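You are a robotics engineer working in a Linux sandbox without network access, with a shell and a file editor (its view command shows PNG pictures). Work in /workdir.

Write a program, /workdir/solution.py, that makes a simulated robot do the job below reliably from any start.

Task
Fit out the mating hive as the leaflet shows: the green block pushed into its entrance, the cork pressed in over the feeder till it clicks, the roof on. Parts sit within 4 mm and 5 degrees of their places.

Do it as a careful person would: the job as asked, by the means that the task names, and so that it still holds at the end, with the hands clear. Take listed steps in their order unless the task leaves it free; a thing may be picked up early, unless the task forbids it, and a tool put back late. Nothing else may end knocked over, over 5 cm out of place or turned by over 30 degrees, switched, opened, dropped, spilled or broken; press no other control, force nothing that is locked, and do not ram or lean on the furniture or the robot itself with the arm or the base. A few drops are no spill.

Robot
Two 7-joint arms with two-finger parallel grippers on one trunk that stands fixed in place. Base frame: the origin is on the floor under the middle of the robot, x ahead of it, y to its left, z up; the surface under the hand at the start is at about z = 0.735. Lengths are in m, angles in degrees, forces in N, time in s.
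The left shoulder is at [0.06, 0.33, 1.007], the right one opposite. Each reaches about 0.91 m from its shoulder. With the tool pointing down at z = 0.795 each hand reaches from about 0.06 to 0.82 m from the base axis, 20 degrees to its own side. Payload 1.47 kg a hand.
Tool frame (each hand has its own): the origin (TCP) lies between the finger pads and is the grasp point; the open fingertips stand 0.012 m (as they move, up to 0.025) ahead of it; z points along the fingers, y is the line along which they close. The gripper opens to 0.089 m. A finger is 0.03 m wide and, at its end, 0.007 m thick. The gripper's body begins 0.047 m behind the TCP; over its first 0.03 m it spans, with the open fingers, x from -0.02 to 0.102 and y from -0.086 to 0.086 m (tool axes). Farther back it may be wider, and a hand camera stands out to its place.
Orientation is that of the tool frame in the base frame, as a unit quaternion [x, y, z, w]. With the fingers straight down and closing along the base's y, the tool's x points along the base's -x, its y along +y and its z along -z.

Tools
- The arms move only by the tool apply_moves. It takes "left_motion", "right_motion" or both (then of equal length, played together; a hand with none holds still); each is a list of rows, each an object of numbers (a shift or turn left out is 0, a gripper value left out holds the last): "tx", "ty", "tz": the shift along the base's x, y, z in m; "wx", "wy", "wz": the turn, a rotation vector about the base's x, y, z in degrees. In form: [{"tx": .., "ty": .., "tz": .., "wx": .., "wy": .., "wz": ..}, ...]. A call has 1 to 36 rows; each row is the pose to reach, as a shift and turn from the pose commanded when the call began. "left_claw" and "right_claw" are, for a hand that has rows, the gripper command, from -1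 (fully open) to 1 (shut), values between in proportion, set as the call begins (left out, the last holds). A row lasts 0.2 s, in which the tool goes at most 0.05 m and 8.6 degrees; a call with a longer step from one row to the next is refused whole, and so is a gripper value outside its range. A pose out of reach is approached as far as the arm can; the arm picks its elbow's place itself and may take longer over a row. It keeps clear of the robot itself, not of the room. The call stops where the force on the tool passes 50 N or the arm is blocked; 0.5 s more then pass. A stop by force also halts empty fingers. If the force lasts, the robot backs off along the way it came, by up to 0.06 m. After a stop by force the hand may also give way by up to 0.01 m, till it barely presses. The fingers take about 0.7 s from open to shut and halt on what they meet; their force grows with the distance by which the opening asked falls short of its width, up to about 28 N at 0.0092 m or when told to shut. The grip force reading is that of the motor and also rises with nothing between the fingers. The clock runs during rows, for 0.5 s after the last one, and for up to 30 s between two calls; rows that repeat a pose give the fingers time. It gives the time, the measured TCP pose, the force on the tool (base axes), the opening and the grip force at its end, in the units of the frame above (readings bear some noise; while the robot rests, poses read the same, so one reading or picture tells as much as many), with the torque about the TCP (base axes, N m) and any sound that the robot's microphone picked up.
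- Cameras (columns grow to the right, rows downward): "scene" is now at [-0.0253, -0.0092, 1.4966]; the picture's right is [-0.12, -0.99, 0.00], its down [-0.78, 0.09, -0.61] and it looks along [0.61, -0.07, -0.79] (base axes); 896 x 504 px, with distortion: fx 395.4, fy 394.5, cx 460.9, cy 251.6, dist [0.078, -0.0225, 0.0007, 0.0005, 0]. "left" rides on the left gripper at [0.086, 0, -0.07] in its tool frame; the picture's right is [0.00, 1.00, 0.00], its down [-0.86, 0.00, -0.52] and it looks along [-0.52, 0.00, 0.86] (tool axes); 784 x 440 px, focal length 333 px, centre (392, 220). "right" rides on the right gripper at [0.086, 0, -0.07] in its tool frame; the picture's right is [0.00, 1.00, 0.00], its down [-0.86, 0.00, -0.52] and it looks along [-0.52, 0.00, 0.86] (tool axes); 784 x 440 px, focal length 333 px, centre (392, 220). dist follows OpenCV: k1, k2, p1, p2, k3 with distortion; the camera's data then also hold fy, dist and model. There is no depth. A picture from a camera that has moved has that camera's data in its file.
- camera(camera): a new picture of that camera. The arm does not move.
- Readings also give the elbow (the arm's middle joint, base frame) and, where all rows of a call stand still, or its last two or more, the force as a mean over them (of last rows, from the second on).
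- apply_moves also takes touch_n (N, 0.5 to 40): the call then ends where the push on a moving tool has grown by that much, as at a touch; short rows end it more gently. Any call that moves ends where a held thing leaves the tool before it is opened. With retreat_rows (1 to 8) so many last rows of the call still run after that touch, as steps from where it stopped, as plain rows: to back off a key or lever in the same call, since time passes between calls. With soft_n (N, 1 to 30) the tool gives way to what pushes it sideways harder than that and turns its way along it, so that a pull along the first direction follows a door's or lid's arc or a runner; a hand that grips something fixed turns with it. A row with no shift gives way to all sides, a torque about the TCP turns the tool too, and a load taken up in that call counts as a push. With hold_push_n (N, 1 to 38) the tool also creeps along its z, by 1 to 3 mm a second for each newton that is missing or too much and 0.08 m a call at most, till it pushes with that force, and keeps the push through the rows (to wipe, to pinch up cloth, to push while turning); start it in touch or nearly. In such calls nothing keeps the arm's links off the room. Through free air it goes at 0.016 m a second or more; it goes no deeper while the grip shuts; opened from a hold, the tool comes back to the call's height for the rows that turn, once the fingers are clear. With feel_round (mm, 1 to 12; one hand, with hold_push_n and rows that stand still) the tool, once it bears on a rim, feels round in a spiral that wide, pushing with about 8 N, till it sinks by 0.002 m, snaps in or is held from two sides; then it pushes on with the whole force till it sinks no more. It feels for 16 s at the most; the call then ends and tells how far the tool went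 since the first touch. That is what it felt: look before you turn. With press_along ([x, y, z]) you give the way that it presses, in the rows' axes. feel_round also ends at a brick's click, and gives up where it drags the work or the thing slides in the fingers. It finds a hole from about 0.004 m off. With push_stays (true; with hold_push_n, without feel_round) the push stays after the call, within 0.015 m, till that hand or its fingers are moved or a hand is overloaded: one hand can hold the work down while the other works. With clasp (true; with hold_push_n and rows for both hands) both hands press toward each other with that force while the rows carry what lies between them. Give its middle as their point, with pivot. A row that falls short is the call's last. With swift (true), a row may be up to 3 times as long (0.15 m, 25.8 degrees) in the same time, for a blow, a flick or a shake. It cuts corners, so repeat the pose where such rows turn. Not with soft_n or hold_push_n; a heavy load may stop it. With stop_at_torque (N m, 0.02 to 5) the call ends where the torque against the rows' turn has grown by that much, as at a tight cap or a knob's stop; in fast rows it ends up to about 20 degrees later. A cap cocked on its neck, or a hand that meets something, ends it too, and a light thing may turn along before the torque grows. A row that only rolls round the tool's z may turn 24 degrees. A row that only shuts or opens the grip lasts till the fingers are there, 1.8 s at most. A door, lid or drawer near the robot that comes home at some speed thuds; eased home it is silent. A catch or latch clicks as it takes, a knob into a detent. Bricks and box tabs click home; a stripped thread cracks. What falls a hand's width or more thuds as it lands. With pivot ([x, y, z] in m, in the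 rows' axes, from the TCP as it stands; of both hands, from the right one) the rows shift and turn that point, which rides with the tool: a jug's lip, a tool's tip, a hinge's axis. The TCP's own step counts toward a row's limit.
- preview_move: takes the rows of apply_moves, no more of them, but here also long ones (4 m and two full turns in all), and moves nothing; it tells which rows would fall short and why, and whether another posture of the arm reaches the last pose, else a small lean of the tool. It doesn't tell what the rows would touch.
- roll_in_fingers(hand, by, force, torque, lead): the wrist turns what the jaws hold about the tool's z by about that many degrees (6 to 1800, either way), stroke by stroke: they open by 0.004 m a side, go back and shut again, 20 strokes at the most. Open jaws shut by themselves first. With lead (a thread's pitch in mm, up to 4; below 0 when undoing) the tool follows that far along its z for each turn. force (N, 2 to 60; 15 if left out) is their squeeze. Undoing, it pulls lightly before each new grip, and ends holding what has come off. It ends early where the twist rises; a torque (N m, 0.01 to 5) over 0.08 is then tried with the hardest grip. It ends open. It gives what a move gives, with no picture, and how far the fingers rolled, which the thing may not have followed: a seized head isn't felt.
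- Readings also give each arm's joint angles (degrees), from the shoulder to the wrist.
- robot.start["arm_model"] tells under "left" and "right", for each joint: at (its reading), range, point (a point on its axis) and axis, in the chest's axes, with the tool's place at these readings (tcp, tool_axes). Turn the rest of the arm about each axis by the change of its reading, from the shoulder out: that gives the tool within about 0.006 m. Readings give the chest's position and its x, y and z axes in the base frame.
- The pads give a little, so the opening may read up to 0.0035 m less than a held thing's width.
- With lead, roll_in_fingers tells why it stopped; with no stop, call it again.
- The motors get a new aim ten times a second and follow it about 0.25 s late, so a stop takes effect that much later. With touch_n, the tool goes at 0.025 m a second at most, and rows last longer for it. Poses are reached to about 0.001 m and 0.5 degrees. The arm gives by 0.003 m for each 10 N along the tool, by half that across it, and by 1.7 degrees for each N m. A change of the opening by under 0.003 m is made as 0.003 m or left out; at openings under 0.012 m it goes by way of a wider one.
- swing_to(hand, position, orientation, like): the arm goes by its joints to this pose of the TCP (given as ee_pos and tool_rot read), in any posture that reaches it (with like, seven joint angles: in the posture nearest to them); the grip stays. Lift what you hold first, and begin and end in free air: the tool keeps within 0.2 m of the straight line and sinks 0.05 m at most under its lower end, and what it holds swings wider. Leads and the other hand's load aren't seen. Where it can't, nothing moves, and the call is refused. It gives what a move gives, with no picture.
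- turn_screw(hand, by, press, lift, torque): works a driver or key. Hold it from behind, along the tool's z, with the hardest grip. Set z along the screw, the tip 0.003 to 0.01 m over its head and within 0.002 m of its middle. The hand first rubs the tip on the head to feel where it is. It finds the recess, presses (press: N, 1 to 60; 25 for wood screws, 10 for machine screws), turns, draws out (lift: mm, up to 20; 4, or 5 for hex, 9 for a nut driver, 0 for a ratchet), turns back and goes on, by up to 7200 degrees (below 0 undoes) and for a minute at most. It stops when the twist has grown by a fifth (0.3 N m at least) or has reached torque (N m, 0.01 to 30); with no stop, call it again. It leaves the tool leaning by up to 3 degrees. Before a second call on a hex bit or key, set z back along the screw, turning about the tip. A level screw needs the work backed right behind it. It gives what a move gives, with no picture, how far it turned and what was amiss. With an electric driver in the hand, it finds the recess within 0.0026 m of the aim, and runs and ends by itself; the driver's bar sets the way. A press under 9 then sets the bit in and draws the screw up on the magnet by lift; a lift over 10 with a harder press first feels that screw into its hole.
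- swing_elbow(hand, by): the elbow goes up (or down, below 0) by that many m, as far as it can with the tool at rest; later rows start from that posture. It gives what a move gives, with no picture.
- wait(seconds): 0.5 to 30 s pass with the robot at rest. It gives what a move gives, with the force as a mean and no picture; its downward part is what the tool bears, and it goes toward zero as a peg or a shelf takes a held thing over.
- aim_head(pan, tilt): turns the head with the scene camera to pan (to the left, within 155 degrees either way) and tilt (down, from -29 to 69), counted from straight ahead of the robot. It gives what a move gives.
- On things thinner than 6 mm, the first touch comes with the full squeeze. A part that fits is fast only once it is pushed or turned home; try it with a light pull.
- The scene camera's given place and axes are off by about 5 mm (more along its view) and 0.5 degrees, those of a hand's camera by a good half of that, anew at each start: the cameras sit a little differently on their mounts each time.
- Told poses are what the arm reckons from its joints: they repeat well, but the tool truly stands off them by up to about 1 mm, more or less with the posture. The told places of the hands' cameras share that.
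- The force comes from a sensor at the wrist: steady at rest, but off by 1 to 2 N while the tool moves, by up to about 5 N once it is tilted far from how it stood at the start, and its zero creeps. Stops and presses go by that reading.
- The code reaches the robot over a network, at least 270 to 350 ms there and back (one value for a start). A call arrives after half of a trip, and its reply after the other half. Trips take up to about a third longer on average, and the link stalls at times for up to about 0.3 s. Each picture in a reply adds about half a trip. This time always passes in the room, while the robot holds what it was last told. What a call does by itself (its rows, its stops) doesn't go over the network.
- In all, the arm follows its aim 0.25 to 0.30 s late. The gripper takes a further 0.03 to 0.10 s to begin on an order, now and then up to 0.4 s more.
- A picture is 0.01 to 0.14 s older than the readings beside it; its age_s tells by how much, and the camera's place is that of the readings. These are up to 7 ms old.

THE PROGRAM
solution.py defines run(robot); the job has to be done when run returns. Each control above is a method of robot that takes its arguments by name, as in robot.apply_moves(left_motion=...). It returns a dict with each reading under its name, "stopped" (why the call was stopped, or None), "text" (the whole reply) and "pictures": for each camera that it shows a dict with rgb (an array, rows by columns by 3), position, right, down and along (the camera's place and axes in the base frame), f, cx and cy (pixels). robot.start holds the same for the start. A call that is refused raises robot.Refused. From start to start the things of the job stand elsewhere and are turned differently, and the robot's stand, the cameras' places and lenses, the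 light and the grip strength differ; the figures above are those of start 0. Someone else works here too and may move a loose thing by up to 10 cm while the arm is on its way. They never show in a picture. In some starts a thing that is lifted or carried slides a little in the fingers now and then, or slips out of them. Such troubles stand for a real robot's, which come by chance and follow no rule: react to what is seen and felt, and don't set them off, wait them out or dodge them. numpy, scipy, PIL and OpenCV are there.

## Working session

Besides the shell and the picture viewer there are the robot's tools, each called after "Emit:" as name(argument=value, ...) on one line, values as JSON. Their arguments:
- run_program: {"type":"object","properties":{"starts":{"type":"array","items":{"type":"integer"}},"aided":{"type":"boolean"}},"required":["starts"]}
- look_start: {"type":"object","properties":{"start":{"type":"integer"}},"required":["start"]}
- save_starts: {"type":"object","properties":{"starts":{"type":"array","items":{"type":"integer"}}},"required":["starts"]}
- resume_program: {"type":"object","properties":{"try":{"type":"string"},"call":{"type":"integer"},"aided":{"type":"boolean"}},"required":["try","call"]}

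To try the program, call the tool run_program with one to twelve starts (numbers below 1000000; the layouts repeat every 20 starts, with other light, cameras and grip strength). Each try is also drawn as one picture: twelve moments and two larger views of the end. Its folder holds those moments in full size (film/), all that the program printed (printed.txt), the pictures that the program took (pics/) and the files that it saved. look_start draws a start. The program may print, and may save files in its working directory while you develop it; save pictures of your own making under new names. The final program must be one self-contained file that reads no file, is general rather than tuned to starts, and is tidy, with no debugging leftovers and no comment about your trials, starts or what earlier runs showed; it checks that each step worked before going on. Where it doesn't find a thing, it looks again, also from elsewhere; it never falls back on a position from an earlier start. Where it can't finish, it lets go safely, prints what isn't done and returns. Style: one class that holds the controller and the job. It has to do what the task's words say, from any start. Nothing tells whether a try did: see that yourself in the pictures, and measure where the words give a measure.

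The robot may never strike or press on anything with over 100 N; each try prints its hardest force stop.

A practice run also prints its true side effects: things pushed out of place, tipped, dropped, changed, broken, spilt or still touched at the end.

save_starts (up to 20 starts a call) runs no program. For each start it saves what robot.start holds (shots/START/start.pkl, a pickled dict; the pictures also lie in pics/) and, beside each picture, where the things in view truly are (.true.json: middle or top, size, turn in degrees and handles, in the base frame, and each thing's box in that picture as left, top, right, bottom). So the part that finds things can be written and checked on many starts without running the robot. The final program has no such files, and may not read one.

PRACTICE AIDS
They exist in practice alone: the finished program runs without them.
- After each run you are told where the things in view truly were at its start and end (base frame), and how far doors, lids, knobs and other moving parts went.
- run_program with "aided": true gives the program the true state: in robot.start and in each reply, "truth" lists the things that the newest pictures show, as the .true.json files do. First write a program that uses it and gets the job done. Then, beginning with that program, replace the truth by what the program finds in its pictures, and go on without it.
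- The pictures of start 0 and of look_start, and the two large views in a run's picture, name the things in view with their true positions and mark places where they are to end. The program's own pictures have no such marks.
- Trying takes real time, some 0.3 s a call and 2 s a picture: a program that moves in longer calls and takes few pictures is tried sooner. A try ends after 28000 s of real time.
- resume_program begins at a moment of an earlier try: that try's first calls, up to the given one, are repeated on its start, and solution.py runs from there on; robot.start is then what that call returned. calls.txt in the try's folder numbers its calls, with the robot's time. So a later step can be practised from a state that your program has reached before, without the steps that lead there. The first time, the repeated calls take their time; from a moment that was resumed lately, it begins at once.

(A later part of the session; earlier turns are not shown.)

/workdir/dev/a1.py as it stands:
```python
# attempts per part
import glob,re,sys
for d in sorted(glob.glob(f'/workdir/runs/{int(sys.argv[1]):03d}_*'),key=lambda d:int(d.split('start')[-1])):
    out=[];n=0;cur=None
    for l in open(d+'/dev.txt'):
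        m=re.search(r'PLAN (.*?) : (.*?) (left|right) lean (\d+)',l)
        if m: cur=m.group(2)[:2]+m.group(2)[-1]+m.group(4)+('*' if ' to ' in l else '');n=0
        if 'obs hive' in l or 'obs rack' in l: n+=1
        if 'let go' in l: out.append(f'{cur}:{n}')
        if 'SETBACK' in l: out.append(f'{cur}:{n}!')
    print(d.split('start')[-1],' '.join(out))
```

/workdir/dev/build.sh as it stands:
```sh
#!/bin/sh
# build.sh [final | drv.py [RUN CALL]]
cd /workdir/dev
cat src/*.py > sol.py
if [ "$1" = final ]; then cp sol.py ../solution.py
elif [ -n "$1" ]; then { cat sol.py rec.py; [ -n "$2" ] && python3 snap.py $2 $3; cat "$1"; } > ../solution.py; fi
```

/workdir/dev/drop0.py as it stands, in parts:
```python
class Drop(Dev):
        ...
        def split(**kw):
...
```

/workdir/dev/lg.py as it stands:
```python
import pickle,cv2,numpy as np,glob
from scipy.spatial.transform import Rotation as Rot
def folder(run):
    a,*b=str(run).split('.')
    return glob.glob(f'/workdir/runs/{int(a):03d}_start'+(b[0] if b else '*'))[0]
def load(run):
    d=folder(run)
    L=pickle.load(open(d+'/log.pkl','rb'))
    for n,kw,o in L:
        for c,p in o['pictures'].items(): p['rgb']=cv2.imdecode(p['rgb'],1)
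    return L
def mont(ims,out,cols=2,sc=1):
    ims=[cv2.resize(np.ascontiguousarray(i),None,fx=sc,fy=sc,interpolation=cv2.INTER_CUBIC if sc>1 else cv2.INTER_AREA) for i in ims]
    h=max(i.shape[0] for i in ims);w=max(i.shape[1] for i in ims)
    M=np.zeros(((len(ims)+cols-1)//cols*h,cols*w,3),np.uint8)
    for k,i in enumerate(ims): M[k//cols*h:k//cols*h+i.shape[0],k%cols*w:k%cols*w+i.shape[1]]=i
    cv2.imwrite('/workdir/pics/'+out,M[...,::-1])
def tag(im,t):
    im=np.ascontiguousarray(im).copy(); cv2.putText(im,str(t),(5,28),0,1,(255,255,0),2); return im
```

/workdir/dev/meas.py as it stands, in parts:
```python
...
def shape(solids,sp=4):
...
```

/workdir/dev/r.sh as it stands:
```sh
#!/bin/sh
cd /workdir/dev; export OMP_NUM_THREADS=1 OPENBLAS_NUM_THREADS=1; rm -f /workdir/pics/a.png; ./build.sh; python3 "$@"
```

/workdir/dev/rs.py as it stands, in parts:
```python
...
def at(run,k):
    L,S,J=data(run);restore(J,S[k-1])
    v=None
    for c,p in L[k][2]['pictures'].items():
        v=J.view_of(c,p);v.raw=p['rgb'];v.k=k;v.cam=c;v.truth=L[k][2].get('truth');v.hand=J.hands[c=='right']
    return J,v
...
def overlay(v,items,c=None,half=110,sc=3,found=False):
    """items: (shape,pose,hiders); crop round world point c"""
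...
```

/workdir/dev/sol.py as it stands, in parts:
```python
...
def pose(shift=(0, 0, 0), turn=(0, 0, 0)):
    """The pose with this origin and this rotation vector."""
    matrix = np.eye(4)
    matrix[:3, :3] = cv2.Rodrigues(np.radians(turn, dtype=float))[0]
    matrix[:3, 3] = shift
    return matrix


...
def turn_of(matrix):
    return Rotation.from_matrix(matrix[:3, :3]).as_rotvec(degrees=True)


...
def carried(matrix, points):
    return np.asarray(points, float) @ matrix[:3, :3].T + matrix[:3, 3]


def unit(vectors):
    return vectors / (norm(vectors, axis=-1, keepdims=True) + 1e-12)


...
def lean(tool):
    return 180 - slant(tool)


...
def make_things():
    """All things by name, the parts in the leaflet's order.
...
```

```bash
cd /workdir/dev; cat calls.py; python3 calls.py 21.23 40 66; sed -n 1,40p ../runs/021_start23/dev.txt
```

```text
import sys
from lg import *
np.set_printoptions(suppress=True,linewidth=200,precision=1)
L=load(sys.argv[1]);a=int(sys.argv[2]) if len(sys.argv)>2 else 0;b=int(sys.argv[3]) if len(sys.argv)>3 else 9999
for k,(n,kw,o) in enumerate(L):
    if not a<=k<=b: continue
    s=f'{k} {n} '
    side=None
    for key,v in kw.items():
        if key.endswith('_motion'): side=key[:-7]; s+=f'{side[0].upper()}x{len(v)} {np.array(list(v[-1].values()))*[1e3,1e3,1e3,1,1,1]} '
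        elif key=='hand': side=v
        else: s+=f'{key}={np.round(v,2) if not isinstance(v,str) else v} '
    if side and f'{side}_ee_pos' in o:
        s+=f"-> t{o['time_s']} {np.array(o[side+'_ee_pos'])*1e3} F{np.array(o[side+'_contact_force'])} w{o[side+'_grip_width']*1e3:.1f}"
        if len(sys.argv)>4: s+=f" J{np.array(o[side+'_joint angles'])}"
    s+=' '+(o.get('refused') or o.get('text','').split('time_s')[0].strip().replace('\n',' '))[:260] if n!='camera' else ''
    print(s)
40 apply_moves right_claw=1.0 Rx1 [ 0.  0.  0.  0. -0.  0.] -> t125.3 [578.9  21.4 849.6] F[-0.2 -0.1  0.3] w4.0 
41 apply_moves Rx7 [  0.    0.  132.4   0.   -0.    0. ] -> t127.7 [578.1  21.  981.1] F[-0.3  0.2 -0.7] w4.0 
42 apply_moves Rx7 [  29.1 -234.2   -0.3    0.    -0.4    7.2] -> t130.0 [ 607.  -212.3  981.9] F[-0.1  0.  -0.5] w4.0 
43 camera camera=right 
44 apply_moves Rx1 [ 0.   0.   7.1 -0.  -0.   0. ] -> t132.0 [ 606.8 -212.9  988.6] F[ 0.1 -0.2 -0.5] w4.0 
45 apply_moves Rx1 [ 0.5 -0.4 -0.7 -0.2  0.8  0.1] -> t133.1 [ 607.6 -213.6  988.1] F[-0.4 -0.4 -0.9] w4.0 
46 apply_moves touch_n=6 Rx24 [ -1.7  -0.2 -28.   -0.    0.   -0. ] -> t138.8 [ 606.3 -213.8  960.2] F[-0.2  0.1 -0.5] w4.0 
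47 apply_moves touch_n=3.5 Rx31 [   0.    0. -106.   -0.   -0.    0.] -> t145.9 [ 606.7 -213.8  854.2] F[-0.3  0.  -0.3] w4.0 
48 apply_moves Rx7 [  0.   0. 134.  -0.  -0.   0.] -> t148.1 [ 606.3 -213.5  988.4] F[-0.2  0.1 -0.8] w4.0 
49 apply_moves Rx1 [ 0.  0.  0. -0. -0.  0.] -> t149.2 [ 606.3 -213.5  988.2] F[-0.1  0.1 -0.4] w4.0 
50 camera camera=right 
51 apply_moves Rx1 [ 1.7 -0.2 -0.4  0.  -0.1 -0.1] -> t151.2 [ 608.3 -213.6  988.2] F[-0.3 -0.2 -0.1] w4.0 
52 apply_moves touch_n=6 Rx24 [ -1.7  -0.2 -28.   -0.   -0.   -0. ] -> t156.9 [ 606.1 -213.8  960.1] F[-0.3 -0.2 -0.4] w4.0 
53 apply_moves touch_n=3.5 Rx31 [   0.    0. -106.   -0.    0.    0.] -> t164.0 [ 606.6 -213.9  853.6] F[-0.1  0.1 -0.2] w4.0 
54 apply_moves Rx7 [  0.   0. 134.  -0.   0.   0.] -> t166.2 [ 606.2 -214.1  987.6] F[-0.2  0.2 -0.6] w4.0 
55 apply_moves Rx1 [ 0.  0.  0. -0.  0.  0.] -> t167.3 [ 606.3 -214.1  987.9] F[-0.2  0.  -0.3] w4.0 
56 camera camera=right 
57 apply_moves Rx1 [ 1.7  0.2  0.1 -0.   0.  -0.1] -> t169.3 [ 607.5 -213.3  987.8] F[-0.2 -0.1 -0.4] w4.0 
58 apply_moves touch_n=6 Rx24 [  1.7   0.3 -28.1  -0.   -0.   -0. ] -> t175.0 [ 610.  -213.4  960.2] F[-0.4  0.2 -0.4] w4.0 
59 apply_moves touch_n=3.5 Rx31 [   0.    0. -106.   -0.    0.    0.] -> t176.4 [ 610.3 -213.2  958.1] F[-0.3 -0.1  0.7] w4.0 
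60 apply_moves Rx2 [ 0.   0.  29.8 -0.   0.   0. ] -> t177.8 [ 609.9 -213.1  988. ] F[-0.2 -0.1 -0.6] w4.0 
61 apply_moves Rx1 [ 0.  0.  0. -0.  0.  0.] -> t178.9 [ 610.1 -213.3  988. ] F[-0.2  0.  -0.5] w4.0 
62 camera camera=right 
63 apply_moves Rx1 [-1.6 -0.1 -0.1 -0.1  0.1 -0. ] -> t180.8 [ 607.9 -213.1  987.6] F[-0.4  0.  -0.6] w4.0 
64 apply_moves touch_n=6 Rx23 [  1.7   0.3 -28.1   0.   -0.   -0. ] -> t186.3 [ 610.1 -213.6  959.9] F[ 0.   0.  -0.5] w4.0 
65 apply_moves touch_n=3.5 Rx31 [   0.    0. -106.    0.   -0.   -0.] -> t187.8 [ 610.5 -213.1  958.1] F[-0.1  0.   0.5] w4.0 
66 apply_moves Rx2 [ 0.   0.  29.6  0.  -0.  -0. ] -> t189.1 [ 609.7 -213.2  986.9] F[-0.2 -0.1 -0.7] w4.0 
14 t32 survey cpu 40 hive err 0.0 -1.8 0.2 yaw -0.1 tilt 0; rack no truth; leaflet err -18.0 -1.1 1.6 yaw -0.4 tilt 0; block err 1.3 0.0 0.0 yaw -0.7 tilt 0; feeder err 1.2 0.5 -0.1 yaw -0.7 tilt 0; board err -0.2 0.9 -0.1 yaw -0.3 tilt 0; cork err 0.5 0.5 -0.0 yaw 5.8 tilt 0; roof err 0.1 -1.4 0.0 yaw -0.1 tilt 0
14 t32 PLAN block : block left lean 30 cost 2.8  cpu 2
   17 t69 obs block moved 0.9 0.3 sh 0.77 col 0.99 n 99 err 0.7 0.8 -0.1 yaw -0.4 tilt 0
   20 t80 took w58.0 [ 0.8 -0.3  1.2]
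   23 t85 held [-0.4 0.1 0.3 | 0.1 -0.1 -0.1] w58.0 err -0.3 -0.1 -1.0 yaw 0.1 tilt 0
   23 t85 obs hive moved 1.8 0.2 sh 0.81 col 0.96 n 586 err -0.2 -0.0 0.5 yaw -0.3 tilt 0
   26 t93 held [-0.6 -0.0 0.4 | 0.0 -0.2 -0.0] w58.0 err -1.0 -0.7 -2.0 yaw -0.3 tilt 0
   29 t101 let go at [-35.1 -71.4 10.2 | -0.2 0.0 0.1] [-1.5  0.9 -0.4]
   34 t108 inspect [-35.1 -71.2 12.0 | -0.0 -0.0 0.0] err 0.6 -0.1 0.8 yaw -0.3 tilt 0 | hive err 0.5 -0.0 0.8 yaw -0.3 tilt 0
34 t108 PLAN excluder : excluder right lean 0 cost 0.5  cpu 0
   37 t118 obs excluder moved 2.2 0.4 sh 0.77 col 0.95 n 158 err -1.5 -1.2 0.3 yaw -0.5 tilt 0
   40 t125 took w4.0 [-0.2 -0.1  0.3]
   43 t130 held [-1.1 0.4 6.3 | 0.1 0.8 -0.1] w4.0 err -1.5 -2.0 -7.3 yaw -0.4 tilt 0
   43 t130 obs hive moved 1.6 0.1 sh 0.87 col 0.89 n 843 err 0.7 -1.6 0.4 yaw -0.2 tilt 0
   50 t149 held [0.0 0.1 -0.2 | -0.0 -0.1 -0.1] w4.0 err -1.1 -1.8 -6.6 yaw -0.1 tilt 1
   50 t149 obs hive moved 1.7 0.0 sh 0.87 col 0.91 n 854 err 0.7 -1.5 0.4 yaw -0.2 tilt 0
   56 t167 held [-0.0 0.0 -0.0 | -0.0 0.0 -0.1] w4.0 err -1.2 -2.6 -7.0 yaw 0.0 tilt 1
   56 t167 obs hive moved 1.6 0.0 sh 0.87 col 0.89 n 851 err 0.7 -1.7 0.4 yaw -0.2 tilt 0
   62 t179 held [0.0 0.0 -0.1 | 0.0 0.2 -0.0] w4.0 err -1.8 -2.1 -6.8 yaw -0.0 tilt 1
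   62 t179 obs hive moved 1.9 0.0 sh 0.87 col 0.87 n 856 err 0.5 -1.7 0.4 yaw -0.2 tilt 0
!! SETBACK 65 the excluder doesn't go into its place
72 t198 survey cpu 1 hive err -0.1 0.4 0.5 yaw -0.4 tilt 0; rack no truth; leaflet err -18.0 -1.1 1.6 yaw -0.4 tilt 0; excluder err -2.6 -1.4 -6.6 yaw 0.4 tilt 1; feeder err 0.6 1.7 0.0 yaw -0.5 tilt 0; board err -0.2 0.9 -0.2 yaw -0.3 tilt 0; cork err 0.4 -0.2 -0.0 yaw 5.4 tilt 0; roof err 0.1 -1.4 0.0 yaw -0.1 tilt 0
72 t198 PLAN excluder : excluder right lean 1 cost 0.4 to [580.7 20.9 848.1 | -0.0 0.0 -90.0] cpu 0
   75 t206 held [-0.0 0.0 -0.1 | -0.0 0.0 -0.0] w4.0 err -1.8 -2.1 -6.7 yaw -0.1 tilt 1
   75 t206 obs rack moved 0.2 0.0 sh 0.74 col 0.87 n 677 no truth
   82 t223 held [0.0 0.0 0.0 | 0.0 0.0 -0.0] w4.0 err -1.1 -1.8 -6.4 yaw -0.1 tilt 1
   82 t223 obs rack moved 0.4 0.0 sh 0.76 col 0.88 n 703 no truth
   89 t239 held [-0.0 -0.0 -0.0 | -0.0 0.0 0.0] w4.0 err -1.7 -1.6 -6.5 yaw -0.1 tilt 1
   89 t239 obs rack moved 0.2 0.0 sh 0.73 col 0.86 n 671 no truth
   96 t255 held [0.0 0.0 0.0 | 0.0 -0.0 -0.0] w4.0 err -1.3 -2.2 -6.9 yaw -0.1 tilt 1
   96 t255 obs rack moved 0.2 0.0 sh 0.73 col 0.86 n 674 no truth
!! SETBACK 100 the excluder doesn't go into its place
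107 t280 survey cpu 1 hive err -0.2 0.5 0.7 yaw -0.4 tilt 0; rack no truth; leaflet err -18.0 -1.1 1.6 yaw -0.4 tilt 0; excluder err -1.6 -1.9 -6.6 yaw 0.4 tilt 0; feeder err 0.5 2.0 0.2 yaw -0.5 tilt 0; board err -0.4 1.1 -0.3 yaw -0.3 tilt 0; cork err 0.3 0.2 -0.0 yaw 5.0 tilt 0; roof err 0.1 -1.4 0.0 yaw -0.1 tilt 0
107 t280 PLAN excluder : excluder right lean 1 cost 4.4 to [580.7 20.7 847.8 | -0.0 -0.1 -90.0] cpu 0
   110 t289 held [-0.0 -0.0 -0.0 | -0.0 -0.0 -0.0] w4.0 err -1.2 -1.8 -7.0 yaw -0.1 tilt 1
   110 t289 obs rack moved 0.2 0.0 sh 0.72 col 0.86 n 659 no truth
   117 t306 held [0.0 0.0 0.0 | 0.0 0.0 0.0] w4.0 err -1.8 -1.9 -6.5 yaw -0.2 tilt 1
   117 t306 obs rack moved 0.3 0.0 sh 0.75 col 0.85 n 691 no truth
   124 t322 held [0.0 -0.0 0.0 | -0.0 -0.0 -0.0] w4.0 err -1.0 -1.8 -6.4 yaw -0.1 tilt 1
   124 t322 obs rack moved 0.3 0.0 sh 0.69 col 0.83 n 641 no truth
```

```bash
cd /workdir/dev; grep -n "" ../runs/021_start21/dev.txt | sed -n 18,140p | cut -c1-150 | grep -v "obs rack\|survey"
```

```text
19:57 t174 PLAN block : block right lean 15 cost 2.6 to [511.7 -38.7 735.0 | 0.0 0.0 135.0] cpu 1
20:   60 t183 held [-1.4 0.6 1.8 | 0.0 0.7 -0.1] w58.0 err 2.3 0.4 1.3 yaw 0.2 tilt 0
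21:   63 t194 let go at [-170.2 -20.9 1.5 | 0.7 0.3 -127.8] [-0.1  0.4  0.2]
22:66 t199 PLAN block : block left lean 16 cost 2.2  cpu 1
23:   69 t209 obs block moved 3.0 0.2 sh 0.81 col 0.93 n 117 err -0.2 -0.1 0.1 yaw 0.2 tilt 0
24:   72 t220 took w58.0 [-0.6  0.3 -0.2]
25:   76 t232 held [1.1 -0.1 -3.2 | -0.1 2.5 0.1] w58.0 err -2.6 -0.0 1.5 yaw -0.1 tilt 0
26:   76 t232 obs hive moved 0.5 0.1 sh 0.88 col 0.91 n 556 err -0.2 0.5 0.1 yaw 0.2 tilt 0
27:   79 t240 held [0.2 -0.0 0.4 | 0.0 -0.6 -0.0] w58.0 err -2.9 0.7 1.8 yaw -0.2 tilt 2
28:   82 t248 let go at [-34.5 -71.2 14.3 | -0.4 0.1 -0.4] [-2.5  0.3 -0.1]
29:   87 t255 inspect [-34.3 -71.2 11.7 | 0.0 -0.0 0.2] err -0.4 0.3 0.1 yaw 0.0 tilt 0 | hive err -0.9 0.8 0.3 yaw -0.2 tilt 0
30:87 t255 PLAN excluder : excluder right lean 0 cost 0.4  cpu 0
31:   92 t272 obs excluder moved 2.1 0.2 sh 0.72 col 0.96 n 146 err -1.3 1.7 0.6 yaw -0.3 tilt 0
32:   95 t279 took w4.0 [-0.2  0.1 -0.1]
33:   98 t285 held [-1.0 0.4 6.5 | -0.0 1.0 0.1] w4.0 err -1.1 0.6 -6.7 yaw -0.1 tilt 0
34:   98 t285 obs hive moved 2.4 0.1 sh 0.83 col 0.90 n 822 err 1.3 0.9 1.1 yaw -0.3 tilt 0
35:   105 t298 held [-0.0 0.0 -0.1 | -0.0 -0.1 -0.0] w4.0 err -1.1 0.1 -6.5 yaw 0.1 tilt 1
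36:   105 t298 obs hive moved 2.0 0.1 sh 0.85 col 0.91 n 833 err 1.5 0.6 0.8 yaw -0.3 tilt 0
37:   111 t317 held [0.0 0.0 0.0 | -0.0 0.0 -0.1] w4.0 err -1.4 0.5 -6.7 yaw 0.2 tilt 1
38:   111 t317 obs hive moved 2.3 0.3 sh 0.84 col 0.87 n 821 err 1.8 1.3 1.1 yaw 0.1 tilt 0
39:   117 t329 held [-0.0 0.1 -0.1 | 0.0 0.0 -0.0] w4.0 err -1.4 0.6 -6.3 yaw 0.3 tilt 1
40:   117 t329 obs hive moved 1.3 0.0 sh 0.80 col 0.82 n 776 err 2.1 1.2 1.0 yaw 0.1 tilt 0
41:!! SETBACK 120 the excluder doesn't go into its place
43:127 t347 PLAN excluder : excluder right lean 1 cost 0.3 to [530.8 73.1 848.5 | -0.0 0.1 -90.1] cpu 0
44:   130 t356 held [0.0 0.0 -0.0 | -0.0 0.2 -0.0] w4.0 err -1.1 0.3 -6.8 yaw 0.5 tilt 1
46:   137 t372 held [-0.0 0.0 -0.0 | 0.0 0.0 0.0] w4.0 err -1.3 0.6 -6.9 yaw 0.4 tilt 1
48:   143 t388 held [0.0 -0.0 0.0 | 0.0 -0.0 0.0] w4.0 err -1.7 0.1 -6.5 yaw 0.4 tilt 1
50:   150 t404 held [0.0 0.0 0.0 | 0.0 0.0 0.0] w4.0 err -1.0 0.0 -6.8 yaw 0.4 tilt 1
52:!! SETBACK 154 the excluder doesn't go into its place
54:161 t431 PLAN excluder : excluder right lean 1 cost 4.3 to [531.4 73.4 848.9 | 0.1 -0.1 -90.0] cpu 0
55:   164 t440 held [0.6 0.0 6.4 | -0.1 -0.5 -0.1] w4.0 err -0.7 0.4 -6.8 yaw 0.2 tilt 2
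57:   172 t458 held [0.0 -0.0 0.0 | -0.0 -0.0 0.0] w4.0 err -0.6 0.0 -6.7 yaw 0.2 tilt 1
59:   179 t475 held [0.0 -0.0 0.0 | -0.1 -0.0 0.0] w4.0 err -0.6 0.1 -6.4 yaw 0.2 tilt 1
61:   186 t491 held [-0.0 0.0 -0.0 | 0.1 0.0 -0.0] w4.0 err -0.9 -0.2 -6.2 yaw 0.2 tilt 1
63:!! SETBACK 190 the excluder doesn't go into its place
65:197 t517 PLAN excluder : excluder right lean 1 cost 0.9 to [531.3 73.2 848.9 | -0.1 -0.1 90.0] cpu 0
66:   201 t530 held [-0.0 -0.5 -0.0 | 0.2 0.0 -0.1] w4.0 err 3.6 -0.0 -7.3 yaw 0.6 tilt 1
68:   208 t547 held [-0.0 -0.1 0.0 | -0.0 -0.1 0.1] w4.0 err 3.4 0.2 -6.6 yaw 0.1 tilt 1
70:   214 t562 held [0.0 0.1 0.0 | 0.0 0.0 0.0] w4.0 err 3.2 0.3 -6.8 yaw 0.1 tilt 1
72:   221 t579 held [0.0 -0.0 -5.6 | -0.1 0.6 0.0] w4.0 err 2.3 0.1 1.4 yaw 0.1 tilt 1
74:   225 t593 let go at [-283.6 -19.0 114.4 | -0.4 0.4 -173.0] [-0.4  0.2  0. ]
75:228 t598 PLAN excluder : excluder right lean 18 cost 0.8  cpu 0
76:   231 t606 obs excluder moved 0.7 0.2 sh 0.79 col 0.95 n 122 err 1.7 0.7 1.2 yaw 0.0 tilt 0
77:   234 t613 took w4.0 [-0.3 -0.3 -0.2]
78:   237 t619 held [0.4 -0.0 0.3 | -0.1 0.4 0.1] w4.0 err 1.6 1.1 3.3 yaw 0.3 tilt 0
79:   237 t619 obs hive moved 2.3 0.0 sh 0.81 col 0.84 n 664 err 2.0 1.2 1.2 yaw 0.1 tilt 0
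80:   240 t633 let go at [44.5 0.5 117.8 | 0.5 -0.0 -179.8] [-0.1 -0.1  0.3]
81:   245 t641 inspect [45.0 2.8 118.0 | -0.4 -0.3 -179.6] err 4.0 0.6 4.3 yaw 0.1 tilt 0 | hive err 1.3 0.9 0.7 yaw -0.3 tilt 0
82:!! SETBACK 245 the excluder doesn't sit right
83:   262 t691 PIN excluder [ 509.7 -253.3  785. ] [510.5 -254.7 850.4 | 0.2 -0.4 83.2] slant 0 err 0.7 0.6 0.9 yaw 0.2 tilt 0 cpu 12
85:262 t691 PLAN excluder : excluder right lean 18 cost 0.8  cpu 0
86:   264 t707 obs excluder moved 0.1 0.0 sh 0.94 col 0.96 n 60 err 0.6 0.6 0.9 yaw 0.2 tilt 0
87:   267 t714 took w4.0 [-0.2  0.3  0.1]
88:   270 t718 held [0.5 0.1 0.4 | 0.1 0.5 0.1] w4.0 err 1.6 0.6 0.8 yaw -0.2 tilt 0
89:   270 t718 obs hive moved 1.5 0.2 sh 0.80 col 0.87 n 653 err 1.6 1.0 1.3 yaw -0.1 tilt 0
90:   273 t733 let go at [44.2 0.6 114.6 | 0.6 0.3 -179.8] [-0.2 -0.2  0.1]
91:   278 t741 inspect [45.7 0.9 114.9 | -0.0 -0.2 -179.7] err 1.8 0.7 1.0 yaw -0.0 tilt 0 | hive err 0.9 0.7 0.7 yaw -0.3 tilt 0
92:278 t741 PLAN feeder : feeder right lean 0 cost 0.8  cpu 0
93:   280 t745 obs feeder moved 2.6 0.5 sh 0.97 col 0.92 n 307 err 1.5 0.9 0.2 yaw -0.4 tilt 0
94:   283 t753 took w10.1 [-0.2  0.4  0. ]
95:   286 t760 held [-1.0 -0.3 0.2 | 0.0 0.0 0.0] w10.1 err 1.1 1.4 0.0 yaw 0.1 tilt 0
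96:   286 t760 obs hive moved 1.1 0.1 sh 0.35 col 0.84 n 111 err 0.6 -0.2 1.2 yaw -0.4 tilt 0
97:   290 t774 let go at [75.2 0.1 10.4 | -0.2 0.2 0.6] [0.3 0.1 0. ]
98:   295 t781 inspect [75.9 0.0 11.4 | 0.1 -0.2 0.4] err 0.7 -0.0 0.4 yaw 0.1 tilt 0 | hive err 0.5 -0.3 1.0 yaw -0.3 tilt 0
99:295 t781 PLAN frame 1 : frame 1 right lean 15 cost 1.1  cpu 0
100:   297 t786 obs frame 1 moved 0.9 0.0 sh 0.98 col 0.79 n 121 err 1.6 0.6 0.8 yaw -0.2 tilt 0
101:   300 t793 took w16.0 [ 0.   0.2 -0.2]
102:   303 t798 held [-1.3 0.1 2.8 | 0.0 0.6 -0.1] w16.0 err 1.8 0.8 0.7 yaw 0.0 tilt 0
103:   303 t798 obs hive moved 1.1 0.1 sh 0.74 col 0.80 n 689 err 1.3 0.4 1.2 yaw -0.4 tilt 0
104:   307 t806 held [-0.2 -0.0 -0.3 | -0.0 0.1 0.1] w16.0 err 1.8 0.8 1.2 yaw -0.1 tilt 0
105:   312 t816 held [0.0 0.0 1.3 | 0.0 -0.8 -0.1] w16.0 err 0.7 0.4 -0.5 yaw -0.1 tilt 0
106:   312 t816 obs hive moved 1.2 0.0 sh 0.73 col 0.79 n 689 err 1.4 0.7 1.1 yaw -0.4 tilt 0
107:   316 t824 held [-0.1 0.1 1.0 | -0.1 -0.3 0.2] w16.0 err 0.5 1.1 -0.8 yaw -0.4 tilt 0
108:   321 t834 held [0.4 -0.0 -0.7 | 0.0 -0.1 -0.1] w16.0 err 0.8 1.1 0.1 yaw 0.1 tilt 1
109:   321 t834 obs hive moved 1.2 0.0 sh 0.73 col 0.78 n 685 err 1.6 0.9 1.1 yaw -0.4 tilt 0
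110:   324 t841 held [0.9 -0.1 -3.3 | 0.0 0.1 -0.1] w16.0 err 1.1 0.3 2.7 yaw 0.2 tilt 1
111:   329 t851 held [-0.8 0.1 3.3 | 0.0 -0.3 -0.0] w16.0 err 0.7 0.5 -0.0 yaw -0.1 tilt 1
112:   329 t851 obs hive moved 0.5 0.2 sh 0.76 col 0.80 n 706 err 1.7 1.3 1.1 yaw -0.2 tilt 0
113:   333 t859 held [0.3 -0.1 -1.1 | -0.0 -0.0 0.1] w16.0 err 0.3 1.0 1.2 yaw -0.2 tilt 1
114:!! SETBACK 335 the frame 1 doesn't go into its place
116:342 t877 PLAN frame 1 : frame 1 right lean 16 cost 0.3 to [530.8 119.0 849.6 | 0.0 -0.0 -90.1] cpu 0
117:   345 t885 held [-1.4 -0.3 2.8 | 0.1 -0.8 -0.3] w16.0 err -0.8 0.3 -3.0 yaw -0.3 tilt 2
119:   353 t898 held [-1.0 -0.2 2.4 | 0.0 -1.1 -0.1] w16.0 err -2.9 0.8 -5.5 yaw 0.2 tilt 3
121:   361 t910 held [0.0 -0.0 0.1 | -0.0 0.1 0.0] w16.0 err -3.0 0.9 -5.8 yaw 0.2 tilt 4
123:   368 t922 held [0.1 -0.0 -0.1 | -0.0 0.1 0.0] w16.0 err -3.1 1.6 -5.9 yaw 0.1 tilt 5
125:!! SETBACK 372 the frame 1 doesn't go into its place
127:379 t943 PLAN frame 1 : frame 1 right lean 17 cost 4.3 to [532.0 119.4 849.6 | 0.1 0.0 -90.0] cpu 0
128:   382 t953 held [0.1 0.0 -0.1 | -0.0 0.1 -0.0] w16.0 err -2.5 0.8 -5.4 yaw 0.4 tilt 4
130:   389 t964 held [0.1 -0.0 -0.0 | -0.0 0.0 0.0] w16.0 err -2.5 0.8 -5.8 yaw 0.4 tilt 5
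132:   396 t976 held [0.1 0.0 -0.1 | -0.0 0.1 -0.0] w16.0 err -2.3 1.0 -5.6 yaw 0.4 tilt 5
134:   403 t987 held [0.1 0.0 -0.1 | -0.0 0.0 0.0] w16.0 err -2.5 1.4 -5.6 yaw 0.4 tilt 5
136:!! SETBACK 407 the frame 1 doesn't go into its place
138:414 t1009 PLAN frame 1 : frame 1 right lean 17 cost 4.6 to [512.8 -227.6 851.8 | -0.0 0.1 -96.9] cpu 0
139:   417 t1016 held [0.1 0.4 0.7 | -0.1 0.8 0.2] w16.0 err -0.1 0.9 -2.1 yaw 0.2 tilt 3
140:   417 t1016 obs hive moved 2.3 0.1 sh 0.73 col 0.82 n 668 err 1.5 0.3 1.1 yaw 0.0 tilt 0
```

```bash
cd /workdir/dev; python3 a1.py 20; ls; cat h2.py; cat h3.py; cat tr.py; cat lg.py
```

```text
20 blk16:2 exr10:1 fer8:1 fr115:1 fr215:1 fr330:1 fr415*:1 fr40:1 bod0:6! bod0:6! bod0:6! bod0:6! bod0:6! bod0:6! bod0:6! bod0:6! bod0:6
21 hie0*:1 blk15*:0 blk12:1 exr0:6! exr1:6! exr1:6! exr1:6! exr1:6! exr1:6! exr1:6! exr1:6!
22 blk0*:0 blk12:1! blk19*:0 blk12:1 exr10:1 fer0:1 fr130*:1 fr10:1 fr240:3 fr330:1 fr330:1! fr30:1 fr415:1 bod0:2 cok0:1 rof0:1
23 blk30:1 exr0:1 fer0*:0 fer0:2 fr115:1 fr215:1 fr330:1 fr40:1 bod0:6 cok0*:0 cok0:1 rof0:0! rof0:1
24 blk16:1 exr0:1 fer0:1 fr10:1 fr215:5 fr315:1 fr40*:1 fr40:1 bod0:2 cok0:1 rof0:1
25 blk8*:0 blk16:0! blk16:1 exr0:1 fer0:1 fr10:1 fr20:1 fr30:1 fr40:1 bod0:1 cok30:1 rof0:1
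26 blk22*:0 blk16:1 exr0:0! exr0:1 fer0:1 fr10:0! fr150*:0! fr150*:0 fr10:1 fr20:1 fr30:1 fr40:1 bod15:1 cok15:1 rof0:1
30 blk15*:0 blk16:1 exr0:2 fer0:1 fr10:1 fr20:1 fr315:1 fr40:1 bod15:2 cok0:1 rof0:1
31 blk12*:0 blk16:1! blk20*:0 blk16:1 exr0:3 fer8:1 fr10:1 fr215:1 fr315:0! fr315:0! fr315:0! fr315:0! fr315:0! fr315:0! fr315:0! fr315:0!
32 blk30:0! blk16:1 exr0:1 fer0:1 fr10:1 fr20:1 fr30:1 fr40:0! fr40:1 bod15:1 cok0:1 rof0:2
36 hie0*:1 blk30*:0! blk0*:0 blk12:1 exr0:3 fer8:1 fr10:3 fr215:1 fr330:1 fr430:1 bod0:4 cok15:1 rof0:1
38 blk16:2 exr0:0! exr0:2 fer0:1 fr10:1 fr20:1 fr30:1 fr40:1! fr40:2 bod0:2 cok0:1 rof0:0! rof0:1
a1.py
a2.py
a3.py
a4.py
base.py
build.sh
c1.pkl
c1.py
c2.py
calls.py
col.pkl
col.py
drop.py
drop0.py
dropbuild.sh
drv.py
e.py
e1.py
e2.py
e3.py
e4.py
ed.py
h1.py
h2.py
h3.py
held.pkl
heldset.py
kin.py
leaf.json
lg.py
m1.pkl
m1.py
m2.py
m3.pkl
m3.py
m4.py
m5.pkl
m5.py
m6.py
meas.py
mont.py
near.py
o1.txt
o2.txt
r.sh
rec.py
reg.py
rp.py
rs.py
snap.py
sol.py
src
src_v1
src_v14
st.py
t1.py
t2.py
t3.py
t4.py
t5.py
top.py
tr.py
v1.py
w1.py
x.py
y.py
from rs import *
import sys,time
H=pickle.load(open('held.pkl','rb'))
J=HiveFitter(Fake(shot(0)[0]))
NM={'excluder':'queen excluder','feeder':'feeder tub','block':'entrance block','board':'crown board','roof':'hive roof','cork':'cork','frame':'wax frame'}
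def each(kind):
    prev=None
    for run,k,snap,o,r in H:
        restore(J,snap);c=list(o['pictures'])[0];h=J.hands[c=='right']
        if not h.holds.name.startswith(kind): continue
        p=dict(o['pictures'][c]);p['rgb']=cv2.imdecode(p['rgb'],1)
        v=J.view_of(c,p);v.raw=p['rgb'];v.k=f'{run} {k}'
        T=[x for x in o['truth'] if x['name']==NM[h.holds.name.split()[0]]]
        yield run,k,v,h,T
def err(h,T):
    t=h.holds;c=carried(t.pose,t.shape.middle)
    if not T: return np.zeros(3),0,0
    x=min(T,key=lambda x:norm(np.array(x['centre'])*1000-c))
    return (c-np.array(x['centre'])*1000)@t.pose[:3,:3],slant(t.pose),x['tilt']
if __name__=='__main__':
  for run,k,v,h,T in each(sys.argv[1]):
    old=h.grasp;t0=time.time();J.observe_held(v,h);D=inv(h.grasp)@old;e,s,t=err(h,T)
    if len(sys.argv)>2 or abs(s-t)>1.2 or norm(e)>3: print(run,k,'lean %.0f'%lean(h.grip.tool),'change',D[:3,3],turn_of(D),'err',e,'tilt %.1f true %d'%(s,t),'%.1fs'%(time.time()-t0))
from h2 import *
def obs(self,view,hand,starts,spread,reaches,pen,sp2):
        shape, view = hand.holds.shape, self.past_things(view, hand.holds)
        crossing = np.abs(shape.tangents @ hand.grasp[:3, 1]) > 0.7
        ends = changed(shape, points=shape.points[crossing], tangents=shape.tangents[crossing])
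        plumb = turned(y=np.degrees(np.arctan2(-hand.pose[2, 0], -hand.pose[2, 2])))
        broad = 2.0 * (hand.grip.width > 5)
        def fitted(edges, slide, spread, reaches):
            slide = unknown(slide, np.maximum(spread, 0.01))
            chain = [inv(view.pose) @ hand.pose @ plumb, slide, inv(hand.grasp @ plumb)]
            return adjust([slide], [(view, edges, chain)], reaches)[0].share, slide.pose
        options = []
        for drop in starts:
            _, slide = fitted(ends, shifted(z=drop), (spread[0], 0, spread[1], 0, spread[2], 0), reaches)
            share, slide = fitted(shape, slide, (broad*sp2[0], 0.5, broad*sp2[1], 0.3, broad*sp2[2], 0.3), (4, 2))
            options.append((share + fitted(ends, slide, [0] * 6, [2])[0] - abs(drop) *pen, slide))
        hand.grasp = hand.grasp @ plumb @ inv(plumb @ max(options, key=lambda option: option[0])[1])
        self.follow()
V=[((0,5,10,-5),(1,2.5,1.5),(10,5,2),.01,(1/3,1,1/3)),
   ((0,3,6,9,12,-4),(.7,1.5,.6),(6,3,2),.01,(.2,.5,.15)),
   ((0,3,6,9,12,-4),(.5,1.5,.3),(6,3,2),.01,(.1,.5,.1)),
   ((0,4,8,12,-4),(.3,2.5,.15),(8,4,2),.01,(.1,.5,.05)),
   ((0,4,8,12,-4),(.5,2.5,.3),(8,4,2),.02,(.05,.2,.05)),
   ((0,),(.01,.01,.01),(2,),.01,(0,0,0))]
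if __name__=='__main__':
  E=[[] for _ in V];ids=[];last=None
  for run,k,v,h,T in each(sys.argv[1]):
    if not T or h.grip.slanted or (run=='20.21' and k>70): continue
    key=(run,h.holds.name,h.grip.tool.tobytes())
    if key==last: continue
    last=key;g=h.grasp;ids.append((run,k))
    for e,var in zip(E,V):
        h.grasp=g;obs(J,v,h,*var);t=h.holds;c=carried(t.pose,t.shape.middle)-h.offset
        x=min(T,key=lambda x:norm(np.array(x['centre'])*1000-c));d=c-np.array(x['centre'])*1000
        e.append([d@unit(h.pose[:3,0]*(1,1,0)),d[2],slant(t.pose)-x['tilt'],turn_of(inv(h.grasp)@g)[1]])
  E=np.array(E)
  for e in E: print(len(e),'mean',e.mean(0),'sd',e.std(0),'max',abs(e).max(0))
  for j in np.flatnonzero(abs(E[:-1,:,1]).max(0)>2.2): print(ids[j],E[:,j,1],E[:,j,3])
import json,pickle,numpy as np
from sol import *
def truthposes(things):
    P={};n=0
    for t in things:
        c=np.array(t['centre'])*1000;k=t['name']
        T=pose((c[0],c[1],t['foot_top_z'][0]*1000),(0,0,t['yaw']))
        if k=='hive box':P['hive']=T@shifted(y=20)
        elif k=='wax frame':P[f'frame {n+1}']=T@shifted(z=96);n+=1
        elif k=='queen excluder':P['excluder']=T@shifted(z=103)
        else:P[{'feeder tub':'feeder','entrance block':'block','crown board':'board','hive roof':'roof','cork':'cork','hive leaflet':'leaflet'}.get(k,k)]=T
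    return P
def shot(i):
    T={}
    for c in ['scene','left','right']:
        for t in json.load(open(f'/workdir/shots/{i}/pics/000_{c}.true.json'))['things']: T[(t['name'],tuple(t['centre']))]=t
    P=truthposes(T.values());P['rack']=P['excluder']@shifted(-109,0,-113)
    return pickle.load(open(f'/workdir/shots/{i}/start.pkl','rb')),P
import pickle,cv2,numpy as np,glob
from scipy.spatial.transform import Rotation as Rot
def folder(run):
    a,*b=str(run).split('.')
    return glob.glob(f'/workdir/runs/{int(a):03d}_start'+(b[0] if b else '*'))[0]
def load(run):
    d=folder(run)
    L=pickle.load(open(d+'/log.pkl','rb'))
    for n,kw,o in L:
        for c,p in o['pictures'].items(): p['rgb']=cv2.imdecode(p['rgb'],1)
    return L
def mont(ims,out,cols=2,sc=1):
    ims=[cv2.resize(np.ascontiguousarray(i),None,fx=sc,fy=sc,interpolation=cv2.INTER_CUBIC if sc>1 else cv2.INTER_AREA) for i in ims]
    h=max(i.shape[0] for i in ims);w=max(i.shape[1] for i in ims)
    M=np.zeros(((len(ims)+cols-1)//cols*h,cols*w,3),np.uint8)
    for k,i in enumerate(ims): M[k//cols*h:k//cols*h+i.shape[0],k%cols*w:k%cols*w+i.shape[1]]=i
    cv2.imwrite('/workdir/pics/'+out,M[...,::-1])
def tag(im,t):
    im=np.ascontiguousarray(im).copy(); cv2.putText(im,str(t),(5,28),0,1,(255,255,0),2); return im
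```

```bash
cd /workdir/dev; cat > x.py <<'E'
from rs import *
ims=[]
for run,k in (('21.23',43),('21.21',237),('21.21',303),('21.21',353)):
    J,v=at(run,k);h=v.hand
    ims.append(overlay(v,[(h.holds.shape,h.holds.pose,v.hiders)],carried(h.holds.pose,h.holds.shape.middle),half=(70,130),sc=3))
mont(ims,'a.png',4)
E
./r.sh x.py
```

```text
(no output)
```

View /workdir/pics/a.png

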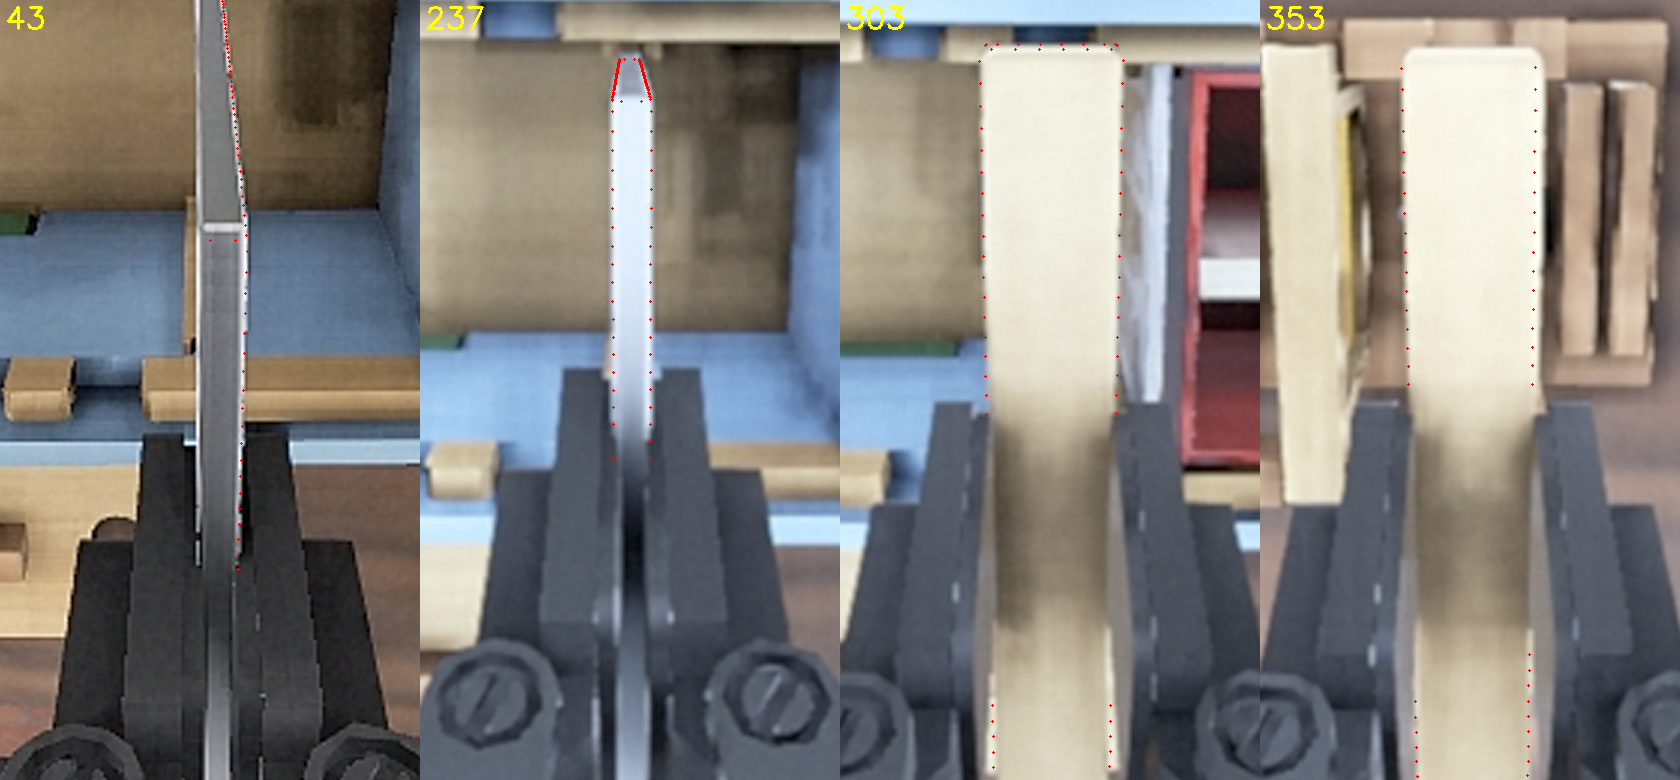

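```bash
cd /workdir/dev; cat > sl.py <<'E'
# true slide of held parts: truth against the nominal grasp, per held picture
from lg import *
from tr import *
import sys,os
np.set_printoptions(suppress=True,linewidth=200,precision=1)
NM={'excluder':'queen excluder','feeder':'feeder tub','block':'entrance block','board':'crown board','roof':'hive roof','cork':'cork','frame':'wax frame'}
TH=make_things()
for run in sys.argv[1:]:
  for d in sorted(glob.glob(f'/workdir/runs/{int(run):03d}_*')):
    L=pickle.load(open(d+'/log.pkl','rb'));S=pickle.load(open(d+'/snaps.pkl','rb'));out=[];last=None
    for k,(n,kw,o) in enumerate(L):
        if n!='camera' or k-1 not in S or 'truth' not in o: continue
        s=pickle.loads(S[k-1])
        for h in s['hands']:
            if h['holds'] and h['holds']!='hive' and h['side']==kw['camera']:
                key=(h['holds'],h['grip'].tool.tobytes())
                if key==last: continue
                last=key
                P=pose(h['told'],turn_of(h['pose']))@inv(h['grasp']);c=carried(P,TH[h['holds']].shape.middle)
                T=[x for x in o['truth'] if x['name']==NM[h['holds'].split()[0]]]
                if not T: continue
                x=min(T,key=lambda x:norm(np.array(x['centre'])*1000-c));e=np.array(x['centre'])*1000-c
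                out.append('%s%s(%d) %.0f,%.0f/%d'%(h['holds'][:2],h['holds'][-1],lean(h['grip'].tool),e@unit(h['pose'][:3,0]*(1,1,0)),e[2],x['tilt']))
    print(d[-11:],' '.join(out))
E
./r.sh sl.py 17 20 21
```

```text
/017_start0 blk(16) 1,-0/0
017_start14 blk(29) 1,-0/0 exr(0) 1,1/0 fer(0) -0,1/0 fr1(0) 2,2/0 fr2(14) 0,0/0 fr3(14) -1,0/0 fr4(14) -1,0/0 bod(0) -1,-6/0 cok(0) 0,-2/1 rof(0) 0,-5/0
017_start15 blk(11) 0,1/0 exr(0) 1,2/0 fer(0) -1,0/0 fr1(0) 0,-0/0 fr2(0) -0,0/0 fr3(14) -1,1/1 fr4(14) 0,-1/0 bod(0) -1,-1/0 cok(0) -1,1/0 rof(0) 0,-0/0
/017_start6 blk(29) 0,-1/0 blk(28) -1,-1/0 blk(45) -1,5/144 blk(29) 0,-1/179 blk(135) -0,10/87
/017_start8 blk(135) 1,0/89 blk(44) -1,-1/0 blk(16) -0,0/0 exr(0) 1,1/0 fer(7) -0,1/0 fr1(0) 2,-1/1 fr2(14) -1,0/0 fr3(29) -0,1/0 fr4(29) -1,-2/0 bod(0) -1,-1/0 cok(0) -1,-1/0 rof(0) 0,-0/0
020_start20 blk(16) -0,-2/4 exr(10) 0,0/0 fer(7) 1,-1/0 fr1(14) -1,-1/0 fr2(14) -0,-2/0 fr3(29) -1,-1/1 fr4(14) -0,-0/1 fr4(0) -1,-2/0 bod(0) 1,-2/0
020_start21 blk(14) 0,-1/0 blk(11) 0,-1/0 exr(0) 1,0/0
020_start22 blk(0) -0,-0/0 blk(11) 0,-3/5 exr(10) 2,0/0 fer(0) -0,1/0 fr1(29) 0,0/1 fr1(0) 0,-1/0 fr2(39) 0,0/0 fr3(29) 0,-1/0 fr3(0) 0,0/0 fr4(14) 1,0/0 bod(0) -1,-7/0 cok(0) -1,-0/0 rof(0) 0,0/0
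020_start23 blk(29) 0,-2/3 exr(0) 1,-0/0 fer(0) -0,-1/0 fr1(14) -1,-1/0 fr2(14) 1,-0/0 fr3(29) -0,-1/0 fr4(0) -2,-1/0 bod(0) 1,-1/0 cok(0) -2,-1/1 cok(0) -1,-1/2 rof(0) 1,-0/0
020_start24 blk(16) -1,-0/0 exr(0) 2,-0/0 fer(0) -0,-0/0 fr1(0) -1,-1/0 fr2(14) -1,0/0 fr3(14) -1,0/0 fr4(0) 0,-0/1 bod(0) 0,-1/0 cok(0) -0,-0/1 rof(0) -1,-1/0
020_start25 blk(7) -0,1/0 blk(16) -0,1/0 exr(0) 0,-0/0 fer(0) -0,-1/0 fr1(0) 1,-4/0 fr2(0) -1,0/0 fr3(0) 0,-0/1 fr4(0) 0,-1/0 bod(0) -2,-0/0 cok(29) -3,-1/1 rof(0) 0,-0/0
020_start26 blk(21) 1,-0/0 blk(16) -1,-0/0 exr(0) 1,-6/1 fer(0) -0,-6/0 fr1(50) -1,-2/4 fr1(50) 0,-1/1 fr1(0) 0,1/0 fr2(0) 0,1/0 fr3(0) 2,-0/0 fr4(0) 1,1/0 bod(14) -0,-1/0 cok(14) 0,-0/0 rof(0) 0,-1/1
020_start30 blk(14) 0,-0/0 blk(16) 0,-0/0 exr(0) 1,0/0 fer(0) -1,0/0 fr1(0) -0,-0/0 fr2(0) 0,-0/0 fr3(14) -1,-2/0 fr4(0) 0,-0/0 bod(14) -0,-1/0 cok(0) 1,0/1 rof(0) -0,0/0
020_start31 blk(11) 0,0/0 blk(16) -1,-1/2 exr(0) 1,-0/0 fer(7) -1,-2/0 fr1(0) -1,-1/0 fr2(14) -2,-7/1
020_start32 blk(16) -1,-0/0 exr(0) 2,-8/1 fer(0) 0,0/0 fr1(0) -0,-0/1 fr2(0) -1,-0/0 fr3(0) 0,-0/0 fr4(0) 0,-0/0 bod(14) -0,-1/0 cok(0) -0,-1/0 rof(0) -0,-12/1
020_start36 blk(0) -0,-0/0 blk(11) 1,-1/0 exr(0) 2,1/0 fer(7) 0,1/0 fr1(0) 0,0/0 fr2(14) 0,0/0 fr3(29) -0,-0/0 fr4(29) 0,1/0 bod(0) 0,-0/0 cok(14) 1,-0/0 rof(0) 1,-0/0
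020_start38 blk(16) 1,-1/4 exr(0) 1,-0/0 fer(0) -0,0/0 fr1(0) -1,-6/0 fr2(0) -1,-1/0 fr3(0) -1,-1/1 fr4(0) -0,-5/0 fr4(0) -1,-1/1 bod(0) -2,-1/0 cok(0) -3,-5/0 rof(0) -1,-2/0
021_start20 blk(16) 0,-1/0 exr(10) -2,-1/0 fer(7) 1,-1/0 fr1(14) -0,-2/0 fr2(14) -0,-1/0 fr3(29) -0,-1/0 fr4(14) -2,1/0 fr4(0) -1,-2/1 bod(0) 1,-5/0 cok(0) 1,-0/3 rof(0) -1,-1/0
021_start21 blk(14) -0,-1/0 blk(11) 0,0/0 blk(16) 0,0/0 exr(0) 2,0/0 exr(18) 0,-4/0 fer(0) -1,-1/0 fr1(14) -1,-3/0 fr1(0) -1,-1/0 fr2(14) -0,-5/1 fr3(14) -3,-0/0 fr4(0) -3,-1/0
021_start23 blk(29) -0,0/0 exr(0) 2,1/0
021_start24 blk(16) 1,0/0 exr(0) 2,0/0 fer(0) 1,1/0 fr1(0) -1,-0/0 fr2(14) -1,-0/0 fr3(14) -0,-1/0 fr4(0) -0,-1/0 bod(0) -0,1/0 cok(0) -0,-0/0 rof(0) -0,1/0
021_start27 blk(11) -1,-0/0 exr(0) 0,1/0 fer(0) 1,-3/0 fr1(0) -0,1/0 fr2(14) -0,-3/0 fr3(14) -0,-1/0 fr4(0) 0,-2/1 bod(0) -1,0/0 cok(0) 0,0/0 rof(0) -1,-0/0
021_start36 blk(29) 0,1/0 blk(11) -1,-0/0 exr(0) 2,0/1 fer(7) -0,1/0 fr1(0) -1,1/0 fr2(14) 1,0/0 fr3(29) -1,-1/0 fr4(29) 1,1/0 bod(0) 38,-0/0 cok(0) -0,-1/0 rof(0) 0,-1/0
```

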